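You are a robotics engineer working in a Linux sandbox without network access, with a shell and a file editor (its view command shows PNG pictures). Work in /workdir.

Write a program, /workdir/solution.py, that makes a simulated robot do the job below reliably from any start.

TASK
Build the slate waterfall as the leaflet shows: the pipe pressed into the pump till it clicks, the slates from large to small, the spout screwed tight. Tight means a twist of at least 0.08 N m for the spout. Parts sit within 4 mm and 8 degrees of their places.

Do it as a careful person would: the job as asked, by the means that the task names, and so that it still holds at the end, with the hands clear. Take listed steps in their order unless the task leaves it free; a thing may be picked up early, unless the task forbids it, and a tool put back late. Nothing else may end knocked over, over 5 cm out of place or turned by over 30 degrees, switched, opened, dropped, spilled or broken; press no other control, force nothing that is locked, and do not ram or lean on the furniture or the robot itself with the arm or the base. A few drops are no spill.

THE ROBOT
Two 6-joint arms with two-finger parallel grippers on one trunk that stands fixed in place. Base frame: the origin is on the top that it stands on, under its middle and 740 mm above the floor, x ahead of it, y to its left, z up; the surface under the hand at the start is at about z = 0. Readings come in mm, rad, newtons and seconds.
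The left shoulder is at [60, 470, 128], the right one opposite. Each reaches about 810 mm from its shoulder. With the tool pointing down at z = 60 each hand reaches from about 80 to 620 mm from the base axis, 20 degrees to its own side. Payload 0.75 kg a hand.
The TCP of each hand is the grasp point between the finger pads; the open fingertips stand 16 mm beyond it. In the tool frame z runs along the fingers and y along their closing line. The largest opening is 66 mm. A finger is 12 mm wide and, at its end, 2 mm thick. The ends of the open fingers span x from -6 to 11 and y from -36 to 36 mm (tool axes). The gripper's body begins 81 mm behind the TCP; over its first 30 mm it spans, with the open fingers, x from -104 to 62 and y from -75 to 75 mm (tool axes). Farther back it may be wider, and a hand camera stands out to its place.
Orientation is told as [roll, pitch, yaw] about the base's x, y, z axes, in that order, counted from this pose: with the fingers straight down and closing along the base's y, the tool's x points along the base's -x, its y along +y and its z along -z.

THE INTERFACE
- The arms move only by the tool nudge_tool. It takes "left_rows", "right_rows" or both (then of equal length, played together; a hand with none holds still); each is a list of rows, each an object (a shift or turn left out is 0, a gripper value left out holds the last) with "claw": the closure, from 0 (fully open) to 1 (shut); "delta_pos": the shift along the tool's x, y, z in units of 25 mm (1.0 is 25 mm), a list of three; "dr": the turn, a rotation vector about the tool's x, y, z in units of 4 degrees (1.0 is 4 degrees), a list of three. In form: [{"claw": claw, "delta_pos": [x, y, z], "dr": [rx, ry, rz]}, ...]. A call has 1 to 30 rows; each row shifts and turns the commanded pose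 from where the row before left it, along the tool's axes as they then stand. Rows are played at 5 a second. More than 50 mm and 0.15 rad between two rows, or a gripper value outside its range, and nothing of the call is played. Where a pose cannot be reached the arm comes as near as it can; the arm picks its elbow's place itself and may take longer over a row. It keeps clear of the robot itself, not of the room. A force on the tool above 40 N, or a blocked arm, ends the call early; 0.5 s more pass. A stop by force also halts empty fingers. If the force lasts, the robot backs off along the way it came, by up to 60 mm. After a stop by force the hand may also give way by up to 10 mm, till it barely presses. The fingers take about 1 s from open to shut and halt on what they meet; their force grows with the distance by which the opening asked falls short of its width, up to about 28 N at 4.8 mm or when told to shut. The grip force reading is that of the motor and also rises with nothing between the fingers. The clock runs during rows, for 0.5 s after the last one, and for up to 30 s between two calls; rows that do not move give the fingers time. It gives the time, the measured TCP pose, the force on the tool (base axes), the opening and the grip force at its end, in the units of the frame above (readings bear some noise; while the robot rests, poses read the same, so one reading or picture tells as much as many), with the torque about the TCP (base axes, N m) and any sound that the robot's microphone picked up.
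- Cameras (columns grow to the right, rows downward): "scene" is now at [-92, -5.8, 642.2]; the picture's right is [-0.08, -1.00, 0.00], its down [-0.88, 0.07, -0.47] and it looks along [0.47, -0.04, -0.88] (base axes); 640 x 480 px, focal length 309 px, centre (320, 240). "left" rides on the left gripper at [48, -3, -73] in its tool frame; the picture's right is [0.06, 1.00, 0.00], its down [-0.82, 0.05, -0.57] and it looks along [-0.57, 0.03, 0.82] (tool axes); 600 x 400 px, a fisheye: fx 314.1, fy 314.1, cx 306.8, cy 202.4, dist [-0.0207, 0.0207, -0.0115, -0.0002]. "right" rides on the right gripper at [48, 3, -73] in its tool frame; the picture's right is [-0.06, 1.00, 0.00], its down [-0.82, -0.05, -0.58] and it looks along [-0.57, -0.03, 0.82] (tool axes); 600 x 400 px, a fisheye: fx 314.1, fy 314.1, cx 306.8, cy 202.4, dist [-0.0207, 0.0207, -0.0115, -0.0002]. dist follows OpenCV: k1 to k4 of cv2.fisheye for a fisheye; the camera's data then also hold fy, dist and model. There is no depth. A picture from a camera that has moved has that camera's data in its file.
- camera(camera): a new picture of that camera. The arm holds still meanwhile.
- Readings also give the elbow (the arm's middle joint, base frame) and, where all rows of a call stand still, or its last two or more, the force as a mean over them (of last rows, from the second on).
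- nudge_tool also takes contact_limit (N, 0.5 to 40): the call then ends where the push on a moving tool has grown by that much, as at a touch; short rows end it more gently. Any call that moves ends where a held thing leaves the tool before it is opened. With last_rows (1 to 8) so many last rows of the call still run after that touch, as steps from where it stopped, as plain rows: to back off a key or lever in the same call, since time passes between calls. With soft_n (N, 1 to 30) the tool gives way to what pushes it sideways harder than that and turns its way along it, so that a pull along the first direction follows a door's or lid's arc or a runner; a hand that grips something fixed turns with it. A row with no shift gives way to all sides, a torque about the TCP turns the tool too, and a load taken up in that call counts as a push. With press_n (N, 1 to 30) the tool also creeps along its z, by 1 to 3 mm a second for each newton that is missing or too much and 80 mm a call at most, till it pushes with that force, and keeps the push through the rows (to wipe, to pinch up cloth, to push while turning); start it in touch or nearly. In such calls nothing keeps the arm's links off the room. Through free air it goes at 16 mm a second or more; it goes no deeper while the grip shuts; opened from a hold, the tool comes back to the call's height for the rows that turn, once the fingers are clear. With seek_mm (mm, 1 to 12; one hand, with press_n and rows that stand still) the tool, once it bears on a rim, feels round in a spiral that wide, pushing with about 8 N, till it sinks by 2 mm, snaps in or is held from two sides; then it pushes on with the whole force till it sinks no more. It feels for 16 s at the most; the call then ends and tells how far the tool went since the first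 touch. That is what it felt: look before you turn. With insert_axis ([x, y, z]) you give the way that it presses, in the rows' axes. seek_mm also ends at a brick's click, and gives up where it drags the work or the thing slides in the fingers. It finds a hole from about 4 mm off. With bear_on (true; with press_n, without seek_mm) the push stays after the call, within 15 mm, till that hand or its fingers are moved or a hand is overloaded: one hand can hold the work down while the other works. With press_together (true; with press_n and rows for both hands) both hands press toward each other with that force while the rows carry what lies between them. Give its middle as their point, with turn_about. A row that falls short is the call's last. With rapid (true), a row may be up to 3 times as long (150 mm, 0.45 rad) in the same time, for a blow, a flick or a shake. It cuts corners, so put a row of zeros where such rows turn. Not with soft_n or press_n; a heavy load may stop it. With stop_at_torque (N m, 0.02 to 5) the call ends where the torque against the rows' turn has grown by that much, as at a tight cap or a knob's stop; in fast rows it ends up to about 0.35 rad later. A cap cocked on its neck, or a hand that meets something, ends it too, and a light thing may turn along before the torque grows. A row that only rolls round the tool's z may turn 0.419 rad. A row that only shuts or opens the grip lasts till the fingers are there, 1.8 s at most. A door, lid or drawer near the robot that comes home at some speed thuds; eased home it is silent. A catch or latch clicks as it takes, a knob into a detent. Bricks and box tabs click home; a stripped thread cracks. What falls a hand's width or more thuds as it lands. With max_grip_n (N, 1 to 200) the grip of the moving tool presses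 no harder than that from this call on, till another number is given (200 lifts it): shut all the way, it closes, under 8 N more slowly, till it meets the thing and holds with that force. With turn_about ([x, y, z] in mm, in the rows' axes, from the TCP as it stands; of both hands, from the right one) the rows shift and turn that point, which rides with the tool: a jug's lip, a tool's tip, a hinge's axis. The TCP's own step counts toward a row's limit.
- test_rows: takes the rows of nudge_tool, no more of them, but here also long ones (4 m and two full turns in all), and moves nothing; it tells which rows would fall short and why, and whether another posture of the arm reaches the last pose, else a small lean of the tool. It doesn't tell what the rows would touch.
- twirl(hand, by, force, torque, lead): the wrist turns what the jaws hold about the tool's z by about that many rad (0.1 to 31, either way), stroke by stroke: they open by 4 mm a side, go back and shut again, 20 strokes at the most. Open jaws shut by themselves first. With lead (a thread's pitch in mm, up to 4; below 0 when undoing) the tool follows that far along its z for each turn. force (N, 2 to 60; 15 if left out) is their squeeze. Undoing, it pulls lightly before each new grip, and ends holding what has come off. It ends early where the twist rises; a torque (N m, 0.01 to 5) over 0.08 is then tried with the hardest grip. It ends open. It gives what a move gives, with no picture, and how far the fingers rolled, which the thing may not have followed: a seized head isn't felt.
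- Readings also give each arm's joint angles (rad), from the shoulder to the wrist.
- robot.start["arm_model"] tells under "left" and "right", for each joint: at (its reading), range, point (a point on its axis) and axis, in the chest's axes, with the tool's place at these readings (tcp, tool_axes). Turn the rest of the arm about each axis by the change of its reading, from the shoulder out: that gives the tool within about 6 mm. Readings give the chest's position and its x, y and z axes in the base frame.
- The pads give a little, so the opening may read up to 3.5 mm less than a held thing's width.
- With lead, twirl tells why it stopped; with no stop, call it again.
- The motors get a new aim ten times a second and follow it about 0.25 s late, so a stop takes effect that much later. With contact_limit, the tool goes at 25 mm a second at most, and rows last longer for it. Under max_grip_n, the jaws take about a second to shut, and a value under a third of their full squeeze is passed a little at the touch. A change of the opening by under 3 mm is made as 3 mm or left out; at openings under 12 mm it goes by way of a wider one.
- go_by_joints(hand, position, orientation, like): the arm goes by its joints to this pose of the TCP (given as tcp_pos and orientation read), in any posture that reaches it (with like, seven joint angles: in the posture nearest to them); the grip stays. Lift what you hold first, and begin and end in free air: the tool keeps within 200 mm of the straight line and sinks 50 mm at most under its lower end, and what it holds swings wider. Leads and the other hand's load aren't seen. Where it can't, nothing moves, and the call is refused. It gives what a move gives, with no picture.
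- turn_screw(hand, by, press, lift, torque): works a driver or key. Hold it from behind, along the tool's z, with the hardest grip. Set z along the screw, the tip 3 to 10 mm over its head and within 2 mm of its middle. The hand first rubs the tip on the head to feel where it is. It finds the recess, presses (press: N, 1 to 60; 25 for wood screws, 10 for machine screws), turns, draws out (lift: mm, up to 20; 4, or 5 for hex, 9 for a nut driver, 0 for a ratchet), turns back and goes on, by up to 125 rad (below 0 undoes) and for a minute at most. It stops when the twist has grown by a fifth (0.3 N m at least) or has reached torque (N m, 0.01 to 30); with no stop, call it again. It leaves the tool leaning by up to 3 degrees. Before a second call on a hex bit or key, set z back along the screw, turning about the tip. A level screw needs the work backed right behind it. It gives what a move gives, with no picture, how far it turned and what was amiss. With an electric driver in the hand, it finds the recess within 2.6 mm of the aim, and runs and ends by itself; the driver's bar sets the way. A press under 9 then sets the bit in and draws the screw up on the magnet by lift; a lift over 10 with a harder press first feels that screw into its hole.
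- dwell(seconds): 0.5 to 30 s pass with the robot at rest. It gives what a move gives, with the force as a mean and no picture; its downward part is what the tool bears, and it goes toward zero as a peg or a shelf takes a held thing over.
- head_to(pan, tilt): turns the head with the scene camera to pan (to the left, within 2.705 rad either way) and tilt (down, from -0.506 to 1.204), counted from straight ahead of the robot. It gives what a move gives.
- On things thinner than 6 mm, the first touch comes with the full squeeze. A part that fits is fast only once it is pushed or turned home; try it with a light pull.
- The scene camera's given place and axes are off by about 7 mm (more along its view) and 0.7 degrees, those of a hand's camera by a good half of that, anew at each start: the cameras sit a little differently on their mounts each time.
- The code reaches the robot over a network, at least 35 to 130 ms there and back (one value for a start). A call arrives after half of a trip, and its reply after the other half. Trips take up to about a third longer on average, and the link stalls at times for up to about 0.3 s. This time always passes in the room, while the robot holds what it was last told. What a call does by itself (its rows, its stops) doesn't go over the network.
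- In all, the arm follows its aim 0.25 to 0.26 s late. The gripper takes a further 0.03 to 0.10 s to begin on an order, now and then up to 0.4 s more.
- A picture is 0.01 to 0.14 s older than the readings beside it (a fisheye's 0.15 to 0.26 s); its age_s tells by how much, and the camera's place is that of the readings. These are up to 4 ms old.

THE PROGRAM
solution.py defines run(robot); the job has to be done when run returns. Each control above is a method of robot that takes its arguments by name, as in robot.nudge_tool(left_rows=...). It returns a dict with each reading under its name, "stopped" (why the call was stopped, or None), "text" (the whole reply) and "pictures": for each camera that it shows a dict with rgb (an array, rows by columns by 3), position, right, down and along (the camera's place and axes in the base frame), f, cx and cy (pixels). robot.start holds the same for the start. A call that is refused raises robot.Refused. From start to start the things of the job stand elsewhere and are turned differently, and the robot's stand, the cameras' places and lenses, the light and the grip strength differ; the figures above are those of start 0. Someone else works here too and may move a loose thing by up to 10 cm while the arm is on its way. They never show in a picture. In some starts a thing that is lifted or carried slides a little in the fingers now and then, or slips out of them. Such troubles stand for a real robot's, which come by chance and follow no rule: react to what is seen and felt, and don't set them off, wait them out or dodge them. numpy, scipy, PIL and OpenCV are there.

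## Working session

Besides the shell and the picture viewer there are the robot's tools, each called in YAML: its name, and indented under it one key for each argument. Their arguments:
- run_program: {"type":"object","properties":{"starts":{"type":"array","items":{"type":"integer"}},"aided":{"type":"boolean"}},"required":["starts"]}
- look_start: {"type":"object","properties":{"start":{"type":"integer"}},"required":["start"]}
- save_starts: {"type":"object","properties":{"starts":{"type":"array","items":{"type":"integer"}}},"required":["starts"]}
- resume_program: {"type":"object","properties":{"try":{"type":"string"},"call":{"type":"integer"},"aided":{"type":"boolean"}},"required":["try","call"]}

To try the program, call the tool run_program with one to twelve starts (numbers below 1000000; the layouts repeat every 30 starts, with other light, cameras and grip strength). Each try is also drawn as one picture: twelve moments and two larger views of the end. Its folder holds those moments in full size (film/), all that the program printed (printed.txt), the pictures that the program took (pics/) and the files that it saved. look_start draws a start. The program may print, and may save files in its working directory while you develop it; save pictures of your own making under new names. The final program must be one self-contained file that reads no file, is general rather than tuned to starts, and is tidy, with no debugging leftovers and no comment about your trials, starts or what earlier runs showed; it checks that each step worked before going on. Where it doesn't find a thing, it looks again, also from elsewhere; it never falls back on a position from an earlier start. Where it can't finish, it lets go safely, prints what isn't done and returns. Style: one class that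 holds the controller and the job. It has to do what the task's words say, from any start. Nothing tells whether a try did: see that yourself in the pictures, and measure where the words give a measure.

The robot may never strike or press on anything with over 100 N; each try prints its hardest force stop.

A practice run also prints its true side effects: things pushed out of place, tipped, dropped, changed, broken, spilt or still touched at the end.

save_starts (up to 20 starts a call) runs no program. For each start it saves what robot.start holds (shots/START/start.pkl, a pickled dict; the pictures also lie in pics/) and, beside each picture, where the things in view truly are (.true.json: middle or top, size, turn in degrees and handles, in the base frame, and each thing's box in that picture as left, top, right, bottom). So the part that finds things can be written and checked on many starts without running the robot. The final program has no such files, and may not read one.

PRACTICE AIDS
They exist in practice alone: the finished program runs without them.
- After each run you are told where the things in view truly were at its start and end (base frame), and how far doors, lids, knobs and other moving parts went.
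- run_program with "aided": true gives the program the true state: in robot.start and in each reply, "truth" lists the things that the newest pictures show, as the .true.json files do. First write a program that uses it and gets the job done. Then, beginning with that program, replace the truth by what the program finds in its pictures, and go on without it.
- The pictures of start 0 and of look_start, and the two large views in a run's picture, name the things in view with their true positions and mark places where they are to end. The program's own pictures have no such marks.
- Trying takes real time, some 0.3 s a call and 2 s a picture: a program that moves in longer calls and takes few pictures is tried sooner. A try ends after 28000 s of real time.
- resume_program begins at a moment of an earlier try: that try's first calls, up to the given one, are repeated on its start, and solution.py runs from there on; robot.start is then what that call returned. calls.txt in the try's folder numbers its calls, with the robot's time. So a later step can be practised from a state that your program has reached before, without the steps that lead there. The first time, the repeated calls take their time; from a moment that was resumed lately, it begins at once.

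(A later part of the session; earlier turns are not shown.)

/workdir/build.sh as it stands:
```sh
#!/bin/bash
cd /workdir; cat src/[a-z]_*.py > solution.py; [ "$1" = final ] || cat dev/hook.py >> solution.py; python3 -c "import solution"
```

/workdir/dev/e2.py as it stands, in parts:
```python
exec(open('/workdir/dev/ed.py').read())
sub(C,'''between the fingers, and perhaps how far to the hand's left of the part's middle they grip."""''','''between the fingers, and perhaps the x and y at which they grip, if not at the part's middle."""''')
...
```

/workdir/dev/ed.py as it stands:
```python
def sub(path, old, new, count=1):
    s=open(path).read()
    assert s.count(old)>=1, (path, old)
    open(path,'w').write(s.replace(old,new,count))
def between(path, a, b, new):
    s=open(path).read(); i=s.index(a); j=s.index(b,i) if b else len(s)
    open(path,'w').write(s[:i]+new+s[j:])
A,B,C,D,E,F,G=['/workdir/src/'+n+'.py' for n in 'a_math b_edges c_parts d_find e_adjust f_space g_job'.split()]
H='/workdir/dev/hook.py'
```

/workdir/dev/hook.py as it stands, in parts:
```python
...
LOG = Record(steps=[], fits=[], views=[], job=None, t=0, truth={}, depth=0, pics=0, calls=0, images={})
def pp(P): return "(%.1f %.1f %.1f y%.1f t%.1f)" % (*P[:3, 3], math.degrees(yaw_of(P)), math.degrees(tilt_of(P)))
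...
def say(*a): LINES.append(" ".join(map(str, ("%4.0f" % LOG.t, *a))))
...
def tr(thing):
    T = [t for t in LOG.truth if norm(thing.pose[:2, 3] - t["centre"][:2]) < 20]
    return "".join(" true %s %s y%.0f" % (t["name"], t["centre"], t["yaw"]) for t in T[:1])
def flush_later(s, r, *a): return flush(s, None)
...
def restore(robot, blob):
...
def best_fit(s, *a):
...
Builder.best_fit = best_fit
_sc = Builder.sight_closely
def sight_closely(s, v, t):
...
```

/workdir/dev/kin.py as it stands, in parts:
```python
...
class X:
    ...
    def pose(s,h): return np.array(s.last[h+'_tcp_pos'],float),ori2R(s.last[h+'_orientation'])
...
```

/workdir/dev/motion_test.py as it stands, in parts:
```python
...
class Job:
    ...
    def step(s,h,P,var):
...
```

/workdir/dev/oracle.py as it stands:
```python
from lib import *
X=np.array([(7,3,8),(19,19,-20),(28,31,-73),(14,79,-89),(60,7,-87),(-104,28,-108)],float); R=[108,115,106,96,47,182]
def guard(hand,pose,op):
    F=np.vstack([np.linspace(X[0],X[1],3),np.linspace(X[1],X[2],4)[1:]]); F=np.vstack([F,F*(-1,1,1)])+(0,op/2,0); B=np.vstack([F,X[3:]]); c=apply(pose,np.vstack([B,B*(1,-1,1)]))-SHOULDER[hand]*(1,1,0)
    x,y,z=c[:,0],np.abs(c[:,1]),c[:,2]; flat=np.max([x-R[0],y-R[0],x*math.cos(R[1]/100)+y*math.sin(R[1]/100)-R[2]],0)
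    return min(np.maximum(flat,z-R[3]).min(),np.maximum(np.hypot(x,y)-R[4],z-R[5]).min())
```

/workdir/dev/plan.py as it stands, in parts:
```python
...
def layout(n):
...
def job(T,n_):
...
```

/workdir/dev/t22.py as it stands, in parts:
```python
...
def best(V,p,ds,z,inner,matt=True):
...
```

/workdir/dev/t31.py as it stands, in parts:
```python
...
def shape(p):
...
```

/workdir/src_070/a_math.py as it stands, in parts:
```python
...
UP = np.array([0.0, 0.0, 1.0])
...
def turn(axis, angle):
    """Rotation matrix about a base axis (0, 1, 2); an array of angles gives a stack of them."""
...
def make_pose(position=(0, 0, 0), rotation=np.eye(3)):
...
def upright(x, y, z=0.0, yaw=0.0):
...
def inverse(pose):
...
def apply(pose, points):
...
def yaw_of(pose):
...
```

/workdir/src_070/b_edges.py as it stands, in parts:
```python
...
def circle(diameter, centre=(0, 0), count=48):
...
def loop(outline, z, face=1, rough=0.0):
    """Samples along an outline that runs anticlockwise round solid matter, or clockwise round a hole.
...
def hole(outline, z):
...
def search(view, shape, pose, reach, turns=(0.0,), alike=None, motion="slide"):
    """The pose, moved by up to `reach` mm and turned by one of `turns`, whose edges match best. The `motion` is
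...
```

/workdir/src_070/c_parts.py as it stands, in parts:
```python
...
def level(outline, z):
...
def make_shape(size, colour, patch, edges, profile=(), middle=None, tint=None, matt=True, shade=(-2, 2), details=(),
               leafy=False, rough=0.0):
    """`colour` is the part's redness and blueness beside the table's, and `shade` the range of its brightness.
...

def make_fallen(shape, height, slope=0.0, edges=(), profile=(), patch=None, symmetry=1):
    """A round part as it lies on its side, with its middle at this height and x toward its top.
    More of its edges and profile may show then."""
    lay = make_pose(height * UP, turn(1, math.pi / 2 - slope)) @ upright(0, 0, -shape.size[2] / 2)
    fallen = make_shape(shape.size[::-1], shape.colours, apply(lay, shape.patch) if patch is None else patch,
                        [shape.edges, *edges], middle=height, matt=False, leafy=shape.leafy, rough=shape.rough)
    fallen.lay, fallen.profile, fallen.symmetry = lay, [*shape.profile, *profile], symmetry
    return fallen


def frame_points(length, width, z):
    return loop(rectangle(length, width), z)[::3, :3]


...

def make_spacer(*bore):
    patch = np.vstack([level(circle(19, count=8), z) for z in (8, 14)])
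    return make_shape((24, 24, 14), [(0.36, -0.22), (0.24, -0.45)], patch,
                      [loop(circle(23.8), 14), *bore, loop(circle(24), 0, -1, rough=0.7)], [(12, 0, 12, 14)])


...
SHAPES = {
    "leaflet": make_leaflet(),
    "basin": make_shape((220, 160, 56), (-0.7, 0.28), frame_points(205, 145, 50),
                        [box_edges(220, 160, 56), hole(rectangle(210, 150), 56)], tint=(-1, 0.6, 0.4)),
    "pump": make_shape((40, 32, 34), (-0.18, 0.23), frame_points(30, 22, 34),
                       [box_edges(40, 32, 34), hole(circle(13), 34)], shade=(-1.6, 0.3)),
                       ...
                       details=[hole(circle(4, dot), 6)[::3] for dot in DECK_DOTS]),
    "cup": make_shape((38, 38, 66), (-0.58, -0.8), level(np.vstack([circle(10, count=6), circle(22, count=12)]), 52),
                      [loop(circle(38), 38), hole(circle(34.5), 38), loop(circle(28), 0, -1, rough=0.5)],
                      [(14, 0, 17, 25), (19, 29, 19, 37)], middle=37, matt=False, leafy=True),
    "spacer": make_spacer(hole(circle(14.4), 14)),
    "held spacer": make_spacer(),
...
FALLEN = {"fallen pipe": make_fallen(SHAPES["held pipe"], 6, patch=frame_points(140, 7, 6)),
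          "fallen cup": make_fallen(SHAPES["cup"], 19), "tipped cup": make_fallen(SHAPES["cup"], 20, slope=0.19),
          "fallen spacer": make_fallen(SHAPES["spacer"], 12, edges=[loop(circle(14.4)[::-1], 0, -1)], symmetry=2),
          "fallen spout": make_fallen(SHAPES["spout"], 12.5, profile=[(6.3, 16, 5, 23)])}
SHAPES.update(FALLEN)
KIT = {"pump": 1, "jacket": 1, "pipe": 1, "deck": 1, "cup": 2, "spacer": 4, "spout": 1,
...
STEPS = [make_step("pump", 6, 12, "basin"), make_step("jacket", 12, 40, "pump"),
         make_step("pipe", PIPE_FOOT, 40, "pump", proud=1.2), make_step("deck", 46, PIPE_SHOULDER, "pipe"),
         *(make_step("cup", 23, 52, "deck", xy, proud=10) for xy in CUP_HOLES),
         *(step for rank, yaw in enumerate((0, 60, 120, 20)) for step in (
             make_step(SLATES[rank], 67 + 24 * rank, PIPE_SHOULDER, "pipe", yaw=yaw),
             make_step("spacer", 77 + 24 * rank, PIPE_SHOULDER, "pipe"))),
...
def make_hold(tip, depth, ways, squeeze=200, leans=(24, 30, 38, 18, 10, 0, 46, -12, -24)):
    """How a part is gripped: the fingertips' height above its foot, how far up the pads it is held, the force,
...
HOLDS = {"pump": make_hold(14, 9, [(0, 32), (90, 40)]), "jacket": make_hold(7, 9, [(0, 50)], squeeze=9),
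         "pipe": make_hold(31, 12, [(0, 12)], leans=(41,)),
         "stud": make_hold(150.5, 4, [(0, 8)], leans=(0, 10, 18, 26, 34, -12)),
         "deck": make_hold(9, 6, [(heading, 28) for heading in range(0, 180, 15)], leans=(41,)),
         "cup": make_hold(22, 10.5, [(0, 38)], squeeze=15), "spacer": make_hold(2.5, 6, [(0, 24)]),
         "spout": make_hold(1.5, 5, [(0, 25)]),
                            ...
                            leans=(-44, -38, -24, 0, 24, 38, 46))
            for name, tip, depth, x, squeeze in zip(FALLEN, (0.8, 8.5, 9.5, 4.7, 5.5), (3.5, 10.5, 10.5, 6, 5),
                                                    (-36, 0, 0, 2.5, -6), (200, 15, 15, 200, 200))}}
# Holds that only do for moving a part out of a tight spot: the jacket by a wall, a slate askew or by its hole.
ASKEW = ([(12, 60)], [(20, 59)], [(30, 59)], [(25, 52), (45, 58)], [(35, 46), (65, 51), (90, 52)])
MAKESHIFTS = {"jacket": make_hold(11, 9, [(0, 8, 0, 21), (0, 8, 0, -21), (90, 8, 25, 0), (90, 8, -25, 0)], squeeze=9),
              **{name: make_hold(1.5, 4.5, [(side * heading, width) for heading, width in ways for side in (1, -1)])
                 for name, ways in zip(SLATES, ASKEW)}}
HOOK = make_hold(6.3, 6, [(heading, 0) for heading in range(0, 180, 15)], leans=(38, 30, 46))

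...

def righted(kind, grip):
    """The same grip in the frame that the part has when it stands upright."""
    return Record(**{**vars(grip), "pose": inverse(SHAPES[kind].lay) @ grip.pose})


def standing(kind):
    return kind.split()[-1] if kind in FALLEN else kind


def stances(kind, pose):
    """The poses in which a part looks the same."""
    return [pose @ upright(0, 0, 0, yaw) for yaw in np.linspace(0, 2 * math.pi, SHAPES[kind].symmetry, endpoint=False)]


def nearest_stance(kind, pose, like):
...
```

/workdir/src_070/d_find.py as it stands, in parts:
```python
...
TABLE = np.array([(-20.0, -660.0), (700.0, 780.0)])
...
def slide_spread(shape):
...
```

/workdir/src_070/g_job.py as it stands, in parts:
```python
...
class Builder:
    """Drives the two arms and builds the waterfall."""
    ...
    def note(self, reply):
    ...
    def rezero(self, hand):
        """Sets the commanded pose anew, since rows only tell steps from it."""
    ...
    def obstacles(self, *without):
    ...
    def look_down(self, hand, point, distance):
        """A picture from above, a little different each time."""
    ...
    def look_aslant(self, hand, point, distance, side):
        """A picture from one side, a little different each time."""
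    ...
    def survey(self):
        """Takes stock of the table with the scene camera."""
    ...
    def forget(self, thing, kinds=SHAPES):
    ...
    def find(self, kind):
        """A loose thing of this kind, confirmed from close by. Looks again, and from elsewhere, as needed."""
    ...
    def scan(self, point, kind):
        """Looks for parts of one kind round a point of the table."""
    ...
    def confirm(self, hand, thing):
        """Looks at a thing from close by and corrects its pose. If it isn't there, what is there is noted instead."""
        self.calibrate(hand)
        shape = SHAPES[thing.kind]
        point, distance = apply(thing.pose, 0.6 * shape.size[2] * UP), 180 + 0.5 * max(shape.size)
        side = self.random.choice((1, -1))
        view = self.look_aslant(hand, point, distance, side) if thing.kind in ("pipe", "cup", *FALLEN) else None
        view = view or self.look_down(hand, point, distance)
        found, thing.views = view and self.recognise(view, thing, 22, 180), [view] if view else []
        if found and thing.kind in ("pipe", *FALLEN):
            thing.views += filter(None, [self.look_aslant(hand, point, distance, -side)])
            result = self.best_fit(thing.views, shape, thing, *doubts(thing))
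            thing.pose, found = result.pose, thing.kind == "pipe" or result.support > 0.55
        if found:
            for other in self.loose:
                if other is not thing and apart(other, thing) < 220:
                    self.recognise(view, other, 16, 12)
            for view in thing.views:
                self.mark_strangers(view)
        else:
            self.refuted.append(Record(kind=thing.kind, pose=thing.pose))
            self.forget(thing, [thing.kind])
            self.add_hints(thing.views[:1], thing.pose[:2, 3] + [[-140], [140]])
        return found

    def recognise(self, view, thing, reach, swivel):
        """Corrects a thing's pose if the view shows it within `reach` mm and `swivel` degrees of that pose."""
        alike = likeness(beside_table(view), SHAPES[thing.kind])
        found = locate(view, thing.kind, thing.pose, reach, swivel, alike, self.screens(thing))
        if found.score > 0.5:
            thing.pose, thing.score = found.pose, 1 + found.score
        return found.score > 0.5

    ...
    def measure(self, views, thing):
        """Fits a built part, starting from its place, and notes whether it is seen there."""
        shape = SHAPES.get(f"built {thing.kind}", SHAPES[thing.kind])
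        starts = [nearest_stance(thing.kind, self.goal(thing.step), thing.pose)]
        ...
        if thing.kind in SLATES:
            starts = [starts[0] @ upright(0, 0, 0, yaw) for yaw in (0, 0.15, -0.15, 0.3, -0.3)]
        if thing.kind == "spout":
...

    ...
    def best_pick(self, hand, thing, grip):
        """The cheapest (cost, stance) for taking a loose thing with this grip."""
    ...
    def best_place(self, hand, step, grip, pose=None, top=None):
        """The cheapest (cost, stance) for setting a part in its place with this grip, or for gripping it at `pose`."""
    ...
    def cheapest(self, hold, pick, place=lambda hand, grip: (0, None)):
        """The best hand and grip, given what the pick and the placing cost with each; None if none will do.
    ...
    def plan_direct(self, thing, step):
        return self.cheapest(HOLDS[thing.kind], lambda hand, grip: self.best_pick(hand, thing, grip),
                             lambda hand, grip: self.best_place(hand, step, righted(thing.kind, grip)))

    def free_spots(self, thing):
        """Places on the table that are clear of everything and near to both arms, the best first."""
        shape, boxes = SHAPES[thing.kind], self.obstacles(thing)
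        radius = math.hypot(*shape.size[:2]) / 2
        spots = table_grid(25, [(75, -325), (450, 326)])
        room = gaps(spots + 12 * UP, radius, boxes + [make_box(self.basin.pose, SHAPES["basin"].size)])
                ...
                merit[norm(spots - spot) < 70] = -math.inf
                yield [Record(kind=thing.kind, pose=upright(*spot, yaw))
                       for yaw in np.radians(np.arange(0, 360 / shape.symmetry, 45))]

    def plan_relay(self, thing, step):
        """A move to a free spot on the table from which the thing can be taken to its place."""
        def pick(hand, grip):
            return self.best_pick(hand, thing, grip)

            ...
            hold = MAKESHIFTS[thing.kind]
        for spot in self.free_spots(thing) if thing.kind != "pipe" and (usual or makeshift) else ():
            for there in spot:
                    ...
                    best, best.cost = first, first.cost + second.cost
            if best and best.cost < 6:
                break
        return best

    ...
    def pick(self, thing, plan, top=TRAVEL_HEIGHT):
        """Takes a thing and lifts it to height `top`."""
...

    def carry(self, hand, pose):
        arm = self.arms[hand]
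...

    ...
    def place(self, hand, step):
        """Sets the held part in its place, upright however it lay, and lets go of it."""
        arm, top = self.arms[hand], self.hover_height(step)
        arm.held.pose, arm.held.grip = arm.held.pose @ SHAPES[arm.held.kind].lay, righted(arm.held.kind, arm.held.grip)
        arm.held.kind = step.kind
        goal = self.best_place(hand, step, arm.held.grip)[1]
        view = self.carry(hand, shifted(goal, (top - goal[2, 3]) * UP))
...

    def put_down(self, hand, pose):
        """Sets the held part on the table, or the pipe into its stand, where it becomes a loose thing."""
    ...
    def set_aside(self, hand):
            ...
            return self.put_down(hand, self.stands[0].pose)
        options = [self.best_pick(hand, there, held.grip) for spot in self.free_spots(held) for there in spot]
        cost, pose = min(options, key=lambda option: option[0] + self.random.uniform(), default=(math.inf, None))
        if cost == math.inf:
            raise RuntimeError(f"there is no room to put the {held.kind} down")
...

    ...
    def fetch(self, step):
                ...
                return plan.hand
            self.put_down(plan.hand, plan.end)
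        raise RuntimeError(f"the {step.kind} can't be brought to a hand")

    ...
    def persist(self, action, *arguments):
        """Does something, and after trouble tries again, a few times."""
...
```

```bash
cd /workdir; cat > /tmp/e1.py <<'EOF'
exec(open('/workdir/dev/ed.py').read())
between(C, "def make_fallen", "def frame_points", '''def make_fallen(shape, height, slope=0.0, spin=0.0, edges=(), profile=(), patch=None, symmetry=1):
    """A part as it lies on its side, with its middle at this height and x toward its top.
    More of its edges and profile may show then."""
    lay = make_pose(height * UP, turn(1, math.pi / 2 - slope)) @ upright(0, 0, -shape.size[2] / 2, spin)
    fallen = make_shape(tuple(np.abs(lay[:3, :3].round()) @ shape.size), shape.colours,
                        apply(lay, shape.patch) if patch is None else patch, [shape.edges, *edges], middle=height,
                        matt=False, leafy=shape.leafy, rough=shape.rough)
    fallen.lay, fallen.profile, fallen.symmetry = lay, [*shape.profile, *profile], symmetry
    return fallen


''')
sub(C, '''def make_spacer(*bore):''', '''def make_cup(foot):
    patch = level(np.vstack([circle(10, count=6), circle(22, count=12)]), 52)
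    return make_shape((38, 38, 66), (-0.58, -0.8), patch, [loop(circle(38), 38), hole(circle(34.5), 38), foot],
                      [(14, 0, 17, 25), (19, 29, 19, 37)], middle=37, matt=False, leafy=True)


def make_spacer(*bore):''')
between(C, '    "cup": make_shape(', '    "spacer": make_spacer(', '''    "cup": make_cup(loop(circle(28), 0, -1, rough=0.5)),
    "built cup": make_cup(loop(circle(38), 29.5, -1, rough=0.5)),
''')
sub(C, '''profile=[(6.3, 16, 5, 23)])}
''', '''profile=[(6.3, 16, 5, 23)]),
          "fallen pump": make_fallen(SHAPES["pump"], 16, spin=math.pi / 2, patch=frame_points(24, 30, 32)),
          "tipped pump": make_fallen(SHAPES["pump"], 20, patch=frame_points(24, 22, 40)),
          "upturned pump": make_fallen(SHAPES["pump"], 17, -math.pi / 2, patch=frame_points(30, 22, 34), symmetry=2)}
''')
between(C, '            for name, tip, depth, x, squeeze in zip(FALLEN', '# Holds that only', '''            for name, (tip, depth, x, squeeze) in zip(FALLEN, (
                (0.8, 3.5, -36, 200), (8.5, 10.5, 0, 15), (9.5, 10.5, 0, 15), (4.7, 6, 2.5, 200), (5.5, 5, -6, 200),
                (7, 9, 0, 200), (11, 9, 0, 200), (8, 9, 0, 200)))}}
''')
between(C, "def righted(kind, grip):", "def standing(kind):", '''def rolled(grip, kind, after):
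    """The same grip in the frame that the part has once it lies, or stands, as the kind `after`."""
    return Record(**{**vars(grip), "pose": SHAPES[after].lay @ inverse(SHAPES[kind].lay) @ grip.pose})


''')
sub(C, '''def stances(kind, pose):''', '''def righter(kind):
    """What a fallen part is after a quarter turn toward standing."""
    return "tipped pump" if kind == "upturned pump" else standing(kind)


def stances(kind, pose):''')
sub(C, "HOOK = make_hold", '''# What it is reckoned to cost to go on from a pump that needs another quarter turn on the table.
DETOURS = {"fallen pump": 15, "tipped pump": 15, "upturned pump": 30}
HOOK = make_hold''')

sub(G, "self.best_place(hand, step, righted(thing.kind, grip)))", "self.best_place(hand, step, rolled(grip, thing.kind, step.kind)))")
sub(G, '''    def free_spots(self, thing):
        """Places on the table that are clear of everything and near to both arms, the best first."""''', '''    def free_spots(self, thing, kinds):
        """Places on the table that are clear of everything and near to both arms, the best first.
        Each is given as the ways in which the thing may lie there, as one of these kinds."""''')
sub(G, '''                yield [Record(kind=thing.kind, pose=upright(*spot, yaw))
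                       for yaw in np.radians(np.arange(0, 360 / shape.symmetry, 45))]''', '''                yield [Record(kind=kind, pose=upright(*spot, yaw)) for kind in kinds
                       for yaw in np.radians(np.arange(0, 360 / SHAPES[kind].symmetry, 45))]''')
sub(G, '''        shape, boxes = SHAPES[thing.kind], self.obstacles(thing)
        radius = math.hypot(*shape.size[:2]) / 2
''', '''        boxes, radius = self.obstacles(thing), math.hypot(*SHAPES[thing.kind].size[:2]) / 2
''')
between(G, '''        for spot in self.free_spots(thing) if thing.kind != "pipe"''', '''            if best and best.cost < 6:''', '''        kinds = [kind for kind in dict.fromkeys([righter(thing.kind), thing.kind]) if kind != "pipe"]
        for spot in self.free_spots(thing, kinds) if usual or makeshift else ():
            for there in spot:
                first = self.cheapest(hold, pick, lambda hand, grip: self.best_pick(
                    hand, there, rolled(grip, thing.kind, there.kind)))
                if first:
                    second = self.plan_direct(there, step)
                    first.cost += min(second.cost if second else math.inf, DETOURS.get(there.kind, math.inf))
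                    if first.cost < (best.cost if best else math.inf):
                        best, best.kind = first, there.kind
''')
sub(G, '''"""A move to a free spot on the table from which the thing can be taken to its place."""''', '''"""A move to a free spot on the table from which the thing can be taken to its place.
        A fallen part may be turned toward standing on the way."""''')
sub(G, '''        options = [self.best_pick(hand, there, held.grip) for spot in self.free_spots(held) for there in spot]
''', '''        options = [self.best_pick(hand, there, held.grip)
                   for spot in self.free_spots(held, [held.kind]) for there in spot]
''')
sub(G, '''        arm.held.pose, arm.held.grip = arm.held.pose @ SHAPES[arm.held.kind].lay, righted(arm.held.kind, arm.held.grip)
        arm.held.kind = step.kind
''', '''        self.regard_as(hand, step.kind)
''')
sub(G, '''    def carry(self, hand, pose):''', '''    def regard_as(self, hand, kind):
        """Gives the held part the frame in which it is to be set down."""
        held = self.arms[hand].held
        held.pose = held.pose @ SHAPES[held.kind].lay @ inverse(SHAPES[kind].lay)
        held.grip, held.kind = rolled(held.grip, held.kind, kind), kind

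    def carry(self, hand, pose):''')
sub(G, '''            self.put_down(plan.hand, plan.end)
''', '''            self.regard_as(plan.hand, plan.kind)
            self.put_down(plan.hand, plan.end)
''')
sub(G, '''        if found and thing.kind in ("pipe", *FALLEN):
''', '''        if found and standing(thing.kind) == "pump":
            thing.views += filter(None, [self.look_aslant(hand, point, distance, -side),
                                         self.look_down(hand, point, distance)])
            self.tell_face(thing)
        elif found and thing.kind in ("pipe", *FALLEN):
''')
sub(G, '''        view = self.look_aslant(hand, point, distance, side) if thing.kind in ("pipe", "cup", *FALLEN) else None
''', '''        aslant = thing.kind in ("pump", "pipe", "cup", *FALLEN)
        view = self.look_aslant(hand, point, distance, side) if aslant else None
''')
sub(G, '''    def recognise(self, view, thing, reach, swivel):''', '''    def tell_face(self, pump):
        """The pump is nearly a cube. Its edges and its socket, in several views, tell which face it lies on."""
        options = []
        for kind, yaw in itertools.product(["pump", *DETOURS], np.radians([0, 90, 180, 270])):
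            start = search(pump.views[-1], SHAPES[kind], pump.pose @ upright(0, 0, 0, yaw), 8, (-0.07, 0, 0.07))
            result = self.best_fit(pump.views, SHAPES[kind], pump, [start], slide_spread(SHAPES[kind]))
            options.append((sum((match.agree - 0.6).sum() for match in result.matches), kind, result.pose))
        pump.kind, pump.pose = max(options, key=lambda option: option[0])[1:]

    def recognise(self, view, thing, reach, swivel):''')
sub(G, "for yaw in (0, 0.15, -0.15, 0.3, -0.3)]", "for yaw in np.linspace(-1.5, 1.5, 21)]")
EOF
python3 /tmp/e1.py; ./build.sh; cat > dev/pump1.py <<'EOF'
from plan import *
for n in (5,0,1,3,7):
    s=job(layout(n),n); t=[x for x in s.loose if x.kind=='pump'][0]; p0=t.pose.copy()
    for k in DETOURS:
        out=[]
        for yaw in (0,70,140,210,280):
            t.kind=k; t.pose=upright(*p0[:2,3],0,math.radians(yaw)); t0=time.time()
            d=s.plan_direct(t,STEPS[0]); r=s.plan_relay(t,STEPS[0])
            out.append('%s|%s %.0fs'%(d and '%.1f'%d.cost, r and '%.1f %s l%d'%(r.cost,r.kind.split()[0],r.grip.lean),time.time()-t0))
        print(n,p0[:2,3],k,out,flush=True)
EOF
cd dev; timeout 550 python3 pump1.py
```

```text
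5 [453.  51.] fallen pump ['None|8.2 fallen l-24 6s', '7.3|4.6 pump l-38 1s', 'None|None 0s', 'None|11.8 fallen l24 6s', 'None|4.4 pump l-44 2s']
5 [453.  51.] tipped pump ['None|17.3 tipped l-24 6s', 'None|4.4 pump l-38 2s', 'None|22.3 tipped l24 5s', 'None|20.5 tipped l24 6s', 'None|4.3 pump l-44 2s']
5 [453.  51.] upturned pump ['None|32.5 upturned l-24 9s', 'None|17.7 tipped l-38 14s', 'None|None 0s', 'None|35.7 upturned l24 9s', 'None|17.6 tipped l-44 14s']Traceback (most recent call last):
  File "/workdir/dev/pump1.py", line 3, in <module>
    s=job(layout(n),n); t=[x for x in s.loose if x.kind=='pump'][0]; p0=t.pose.copy()
  File "/workdir/dev/plan.py", line 22, in job
    s.leaflets=[Record(kind='leaflet',pose=upright(*xy)) for xy in LEAF[n_]]; s.wall=wall_behind(s.leaflets[0].pose)
                                                                   ~~~~^^^^
KeyError: 0
```

```bash
cd /workdir; cat > /tmp/e2.py <<'EOF'
exec(open('/workdir/dev/ed.py').read())
sub(C, '''# What it is reckoned to cost to go on from a pump that needs another quarter turn on the table.
DETOURS = {"fallen pump": 15, "tipped pump": 15, "upturned pump": 30}
''','')
sub(C, '''# Holds that only do for moving a part out of a tight spot: the jacket by a wall, a slate askew or by its hole.
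''', '''# What it is reckoned to cost to go on from a pump that has yet to be turned up on the table.
DETOURS = {"fallen pump": 15, "tipped pump": 15, "upturned pump": 30}
# Holds that only do for moving a part out of a tight spot: the jacket by a wall, a fallen pump crosswise,
# a slate askew or by its hole.
''')
sub(C, '''              **{name: make_hold(1.5, 4.5, [(side * heading''', '''              **{name: make_hold(12, 9, [(90, SHAPES[name].size[0]), (-90, SHAPES[name].size[0])]) for name in DETOURS},
              **{name: make_hold(1.5, 4.5, [(side * heading''')
EOF
python3 /tmp/e2.py; ./build.sh; cat > dev/pump1.py <<'EOF'
from plan import *
rng=np.random.default_rng(int(sys.argv[1]))
for n in map(int,sys.argv[2:]):
    s=job(layout(n),n); t=[x for x in s.loose if x.kind=='pump'][0]; p0=t.pose.copy()
    for k in list(DETOURS)*2:
        t.kind=k; t.pose=upright(*p0[:2,3],0,rng.uniform(0,6.3)); t0=time.time(); out=[]
        for _ in range(6):
            p=s.plan_direct(t,STEPS[0]); direct=p is not None and p.cost<7; r=None
            if not direct:
                r=s.plan_relay(t,STEPS[0]); direct=p is not None and (r is None or p.cost<r.cost+2)
            if direct: out.append('DIRECT %s l%d %.1f'%(p.hand,p.grip.lean,p.cost)); break
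            if r is None: out.append('NONE'); break
            out.append('%s(%.0f,%.0f,y%.0f) %s l%d %.1f'%(r.kind.split()[0],*r.end[:2,3],math.degrees(yaw_of(r.end)),r.hand[0],r.grip.lean,r.cost)); t.kind=r.kind; t.pose=r.end
        print(n,p0[:2,3],k,out,'%.0fs'%(time.time()-t0),flush=True)
EOF
cd dev; (timeout 560 python3 pump1.py 1 5 3 7 9 > /tmp/p1.txt &  timeout 560 python3 pump1.py 2 2 4 6 12 > /tmp/p2.txt; wait); cat /tmp/p1.txt /tmp/p2.txt
```

```text
5 [453.  51.] fallen pump ['fallen(100,-125,y45) l l-24 8.3', 'DIRECT left l46 5.0'] 6s
5 [453.  51.] tipped pump ['tipped(150,-75,y-45) l l24 18.8', 'pump(100,-125,y45) r l-38 3.9', 'DIRECT left l24 1.6'] 10s
5 [453.  51.] upturned pump ['tipped(125,250,y0) l l38 23.0', 'pump(100,-125,y-135) l l38 9.5', 'DIRECT left l24 1.6'] 22s
5 [453.  51.] fallen pump ['fallen(125,250,y180) l l24 9.9', 'DIRECT left l46 5.2'] 5s
5 [453.  51.] tipped pump ['tipped(150,-75,y0) l l18 17.4', 'pump(150,-75,y180) r l-38 5.8', 'DIRECT left l10 1.4'] 10s
5 [453.  51.] upturned pump ['upturned(100,-125,y135) l l30 32.2', 'tipped(300,-50,y135) r l-44 16.8', 'pump(100,-125,y-135) r l-38 8.6', 'DIRECT left l24 1.6'] 50s
3 [119.  15.] fallen pump ['DIRECT right l46 5.5'] 0s
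3 [119.  15.] tipped pump ['tipped(125,225,y90) l l-24 16.6', 'pump(75,175,y0) l l38 6.6', 'DIRECT left l10 1.4'] 26s
3 [119.  15.] upturned pump ['tipped(125,225,y0) l l38 18.7', 'pump(100,25,y180) l l-44 4.1', 'DIRECT left l24 1.6'] 22s
3 [119.  15.] fallen pump ['DIRECT right l46 5.8'] 0s
3 [119.  15.] tipped pump ['tipped(175,-100,y-45) l l24 20.3', 'pump(100,25,y180) r l-38 6.5', 'DIRECT left l24 1.6'] 17s
3 [119.  15.] upturned pump ['tipped(125,225,y0) l l38 18.7', 'pump(100,25,y180) l l-44 4.1', 'DIRECT left l24 1.6'] 21s
7 [190. 352.] fallen pump ['fallen(150,-75,y45) l l0 8.8', 'DIRECT left l46 4.9'] 7s
7 [190. 352.] tipped pump ['tipped(150,0,y0) l l-24 17.1', 'pump(225,-25,y135) r l-38 3.5', 'DIRECT left l18 1.4'] 13s
7 [190. 352.] upturned pump ['upturned(150,0,y0) l l-24 32.3', 'tipped(100,-125,y180) r l-38 17.0', 'pump(150,0,y135) r l-38 5.6', 'DIRECT left l10 1.6'] 36s
7 [190. 352.] fallen pump ['fallen(100,-125,y-135) l l-38 7.9', 'DIRECT right l46 6.1'] 8s
7 [190. 352.] tipped pump ['tipped(150,0,y180) l l-24 18.3', 'tipped(275,-75,y-135) r l-24 16.6', 'pump(150,0,y135) r l-44 4.9', 'DIRECT left l10 1.6'] 25s
7 [190. 352.] upturned pump ['tipped(100,-125,y-135) l l-38 17.4', 'pump(150,0,y135) r l-44 3.3', 'DIRECT left l10 1.6'] 13s
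9 [314. 298.] fallen pump ['DIRECT left l46 5.7'] 0s
9 [314. 298.] tipped pump ['pump(75,200,y0) l l-38 3.1', 'DIRECT left l10 1.3'] 3s
9 [314. 298.] upturned pump ['tipped(75,200,y0) l l-38 16.8', 'pump(150,-150,y-135) l l-38 5.7', 'DIRECT right l18 1.5'] 17s
9 [314. 298.] fallen pump ['DIRECT left l46 5.8'] 0s
9 [314. 298.] tipped pump ['pump(75,200,y0) l l-38 3.7', 'DIRECT left l10 1.3'] 3s
9 [314. 298.] upturned pump ['tipped(75,200,y0) l l-44 16.5', 'pump(150,-150,y-135) l l-38 5.7', 'DIRECT right l18 1.5'] 18s
2 [442.  16.] fallen pump ['DIRECT left l-38 6.9'] 0s
2 [442.  16.] tipped pump ['pump(75,150,y-45) l l-38 4.0', 'DIRECT left l18 1.3'] 2s
2 [442.  16.] upturned pump ['tipped(75,250,y45) l l-38 18.2', 'pump(75,150,y0) l l38 7.3', 'DIRECT left l10 1.3'] 28s
2 [442.  16.] fallen pump ['fallen(150,-150,y-135) r l-24 8.4', 'DIRECT right l46 5.9'] 5s
2 [442.  16.] tipped pump ['tipped(150,-150,y180) r l-24 17.3', 'pump(75,150,y135) r l-44 3.4', 'DIRECT left l18 1.3'] 6s
2 [442.  16.] upturned pump ['tipped(75,250,y45) l l-38 17.2', 'pump(75,150,y0) l l38 7.3', 'DIRECT left l10 1.3'] 28s
4 [373. 103.] fallen pump ['DIRECT left l46 5.9'] 0s
4 [373. 103.] tipped pump ['pump(125,75,y-135) l l-38 4.2', 'DIRECT right l18 1.6'] 5s
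4 [373. 103.] upturned pump ['tipped(75,150,y180) l l-44 17.2', 'pump(125,0,y-135) l l-44 4.9', 'DIRECT right l10 1.5'] 21s
4 [373. 103.] fallen pump ['fallen(150,175,y180) l l-38 7.4', 'DIRECT left l46 5.7'] 12s
4 [373. 103.] tipped pump ['pump(125,175,y90) l l38 6.0', 'DIRECT left l18 1.6'] 13s
4 [373. 103.] upturned pump ['tipped(150,175,y135) l l-38 16.8', 'pump(125,75,y-45) l l-38 5.5', 'DIRECT left l18 1.5'] 22s
6 [190. 378.] fallen pump ['fallen(200,75,y-135) l l-24 7.6', 'DIRECT left l46 5.5'] 6s
6 [190. 378.] tipped pump ['tipped(200,75,y180) l l-12 17.1', 'pump(225,0,y135) r l-38 5.1', 'DIRECT left l18 1.3'] 10s
6 [190. 378.] upturned pump ['upturned(200,75,y90) l l-24 31.6', 'tipped(225,-175,y-45) l l-38 16.4', 'pump(225,0,y135) r l-44 3.5', 'DIRECT left l18 1.3'] 28s
6 [190. 378.] fallen pump ['fallen(200,75,y-135) l l-12 7.7', 'DIRECT left l46 5.5'] 7s
6 [190. 378.] tipped pump ['pump(225,0,y-45) l l-38 4.2', 'DIRECT left l18 1.3'] 2s
6 [190. 378.] upturned pump ['upturned(200,75,y180) l l-12 32.1', 'tipped(225,-175,y-45) l l-38 18.0', 'pump(225,0,y135) r l-44 3.5', 'DIRECT left l18 1.3'] 33s
12 [480. 368.] fallen pump ['DIRECT left l46 5.9'] 0s
12 [480. 368.] tipped pump ['pump(125,-100,y-135) l l-44 5.7', 'DIRECT right l18 1.3'] 2s
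12 [480. 368.] upturned pump ['tipped(75,225,y45) l l-44 16.7', 'pump(75,125,y180) l l-44 3.4', 'DIRECT left l10 1.3'] 17s
12 [480. 368.] fallen pump ['pump(75,150,y-90) l l-38 4.8', 'DIRECT right l24 1.1'] 3s
12 [480. 368.] tipped pump ['pump(75,200,y0) l l38 10.1', 'DIRECT left l10 1.4'] 10s
12 [480. 368.] upturned pump ['tipped(75,225,y45) l l-44 16.5', 'pump(75,125,y180) l l-44 3.4', 'DIRECT left l10 1.3'] 17s
```

```bash
cd /workdir; python3 - <<'EOF'
exec(open('/workdir/dev/ed.py').read())
sub(H, "_sc = Builder.sight_closely", '''_tf = Builder.tell_face
def tell_face(s, t):
    n = len(LOG.fits); _tf(s, t)
    sc = sorted(((sum(float((v[5].astype(float) - 0.6).sum()) for v in f["views"]), n + i, f) for i, f in enumerate(LOG.fits[n:])), key=lambda x: -x[0])
    say("face", t.kind, len(t.views), "views", " ".join("%s/%.0f#%d:%.0f" % (f["kind"][:3], math.degrees(yaw_of(f["pose"])), i, v) for v, i, f in sc[:6]))
Builder.tell_face = tell_face
_sc = Builder.sight_closely''')
sub(H, '''" true %s %s y%.0f"''', '''" true %s %s y%.0f"''')
EOF
cat > dev/exp18.py <<'EOF'
def _run(robot):
    s=restore(robot,BLOB); s.setbacks=[]; s.note(robot.start)
    for a in s.arms.values(): a.aim=a.q
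    s.rezero('left'); s.survey()
    p=np.array([453.,51,0]); s.forget(Record(pose=upright(*p)))
    s.regions.update({k: TABLE for k in DETOURS}); s.scan(p,'pump')
    roll=make_hold(8,9,[(0,32),(180,32),(90,40),(270,40)],leans=(-44,-38,38,46))
    def force(kind):
        for _ in range(3):
            t=s.find('pump'); print(t.kind, pp(t.pose), tr(t)); best=None
            hold=roll if t.kind=='pump' else HOLDS[t.kind]
            for k in (kind,t.kind):
              for spot in s.free_spots(t,[k]):
                for there in spot:
                    f=s.cheapest(hold,lambda h,g:s.best_pick(h,t,g),lambda h,g:s.best_pick(h,there,rolled(g,t.kind,k)))
                    if f:
                        f.cost+=s.random.uniform(0,1.5)
                        if best is None or f.cost<best.cost: best=f
                if best: break
              if best: break
            if t.views[0].hand!=best.hand: s.confirm(best.hand,t)
            best.start=nearest_stance(t.kind,t.pose,best.start)
            s.pick(t,best); s.regard_as(best.hand,k); s.put_down(best.hand,best.end); print(' made',k,pp(best.end))
            if k==kind: return
    for kind in ('pump','tipped pump','upturned pump'):
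        s.persist(force,kind)
    s.persist(s.complete, STEPS[0]); s.persist(s.complete, STEPS[1]); s.persist(s.withdraw); print(s.remarks)
EOF
./mkexp runs/072_start305/ck_00_53.pkl exp18.py
```

```text
runs/072_start305/ck_00_53.pkl
```

resume_program:
  try: "072_start305"
  call: 75
  aided: true

```text
start 305: the program ran to its end; ended at 1085 s after 968 calls; force stops 0; side effects: none; picture: runs/073_start305/film.png
truly, at the start (base frame, mm): waterfall basin middle [316.0, 134.0, 28.0], turned -85.0 degrees; cordless pump middle [453.0, 51.0, 17.0], turned -42.0 degrees; filter jacket middle [75.0, 139.0, 13.0], turned -122.0 degrees; basin deck middle [428.0, 460.0, 11.0], turned -104.0 degrees; largest slate middle [280.0, -186.0, 5.0], turned -66.0 degrees; spacer middle [621.0, -236.0, 7.0], turned -149.0 degrees; large slate middle [127.0, 44.0, 5.0], turned -172.0 degrees; spacer middle [447.0, -91.0, 7.0], turned 29.0 degrees; middle slate middle [400.0, -194.0, 5.0], turned -124.0 degrees; spacer middle [614.0, -349.0, 7.0], turned -157.0 degrees; small slate middle [68.0, -314.0, 5.0], turned 108.0 degrees; spacer middle [541.0, -209.0, 7.0], turned -17.0 degrees; smallest slate middle [372.0, -348.0, 5.0], turned -173.0 degrees; plant cup middle [198.0, -313.0, 33.0], turned 149.0 degrees; plant cup middle [443.0, -316.0, 33.0], turned 4.0 degrees; riser pipe middle [281.0, 443.0, 84.0], turned -92.0 degrees
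truly, at the end (base frame, mm): waterfall basin middle [316.0, 134.0, 28.0], turned -85.0 degrees; cordless pump middle [316.0, 134.0, 23.0], turned -85.0 degrees; filter jacket middle [317.0, 133.0, 25.0], turned -85.0 degrees; basin deck middle [428.0, 460.0, 11.0], turned -104.0 degrees; largest slate middle [280.0, -186.0, 5.0], turned -66.0 degrees; spacer middle [621.0, -236.0, 7.0], turned -149.0 degrees; large slate middle [127.0, 44.0, 5.0], turned -172.0 degrees; spacer middle [447.0, -91.0, 7.0], turned 29.0 degrees; middle slate middle [400.0, -194.0, 5.0], turned -124.0 degrees; spacer middle [614.0, -349.0, 7.0], turned -157.0 degrees; small slate middle [68.0, -314.0, 5.0], turned 108.0 degrees; spacer middle [541.0, -209.0, 7.0], turned -17.0 degrees; smallest slate middle [372.0, -348.0, 5.0], turned -173.0 degrees; plant cup middle [198.0, -313.0, 33.0], turned 149.0 degrees; plant cup middle [443.0, -316.0, 33.0], turned 4.0 degrees; riser pipe middle [281.0, 443.0, 84.0], turned -92.0 degrees
fallen pump (442.6 14.0 0.0 y102.6 t0.0)  true cordless pump [442.0, 13.0, 16.0] y-168
 made fallen pump (150.0 -75.0 0.0 y180.0 t0.0)
fallen pump (150.2 -73.5 0.0 y-179.9 t0.0)  true cordless pump [148.0, -74.0, 16.0] y-90
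fallen pump (156.9 -162.7 0.0 y177.3 t0.0)  true cordless pump [154.0, -163.0, 16.0] y-94
 made pump (150.0 -75.0 0.0 y-90.0 t0.0)
pump (151.5 -75.0 0.0 y-90.0 t0.0)  true cordless pump [149.0, -76.0, 17.0] y-91
 made tipped pump (100.0 -125.0 0.0 y-135.0 t0.0)
tipped pump (103.0 -122.8 0.0 y-134.2 t0.0)  true cordless pump [100.0, -123.0, 20.0] y-136
 made upturned pump (150.0 -75.0 0.0 y45.0 t0.0)
[]
rec 2 tests 422 END t=1085 cpu=99 pics=91 mem=306
```

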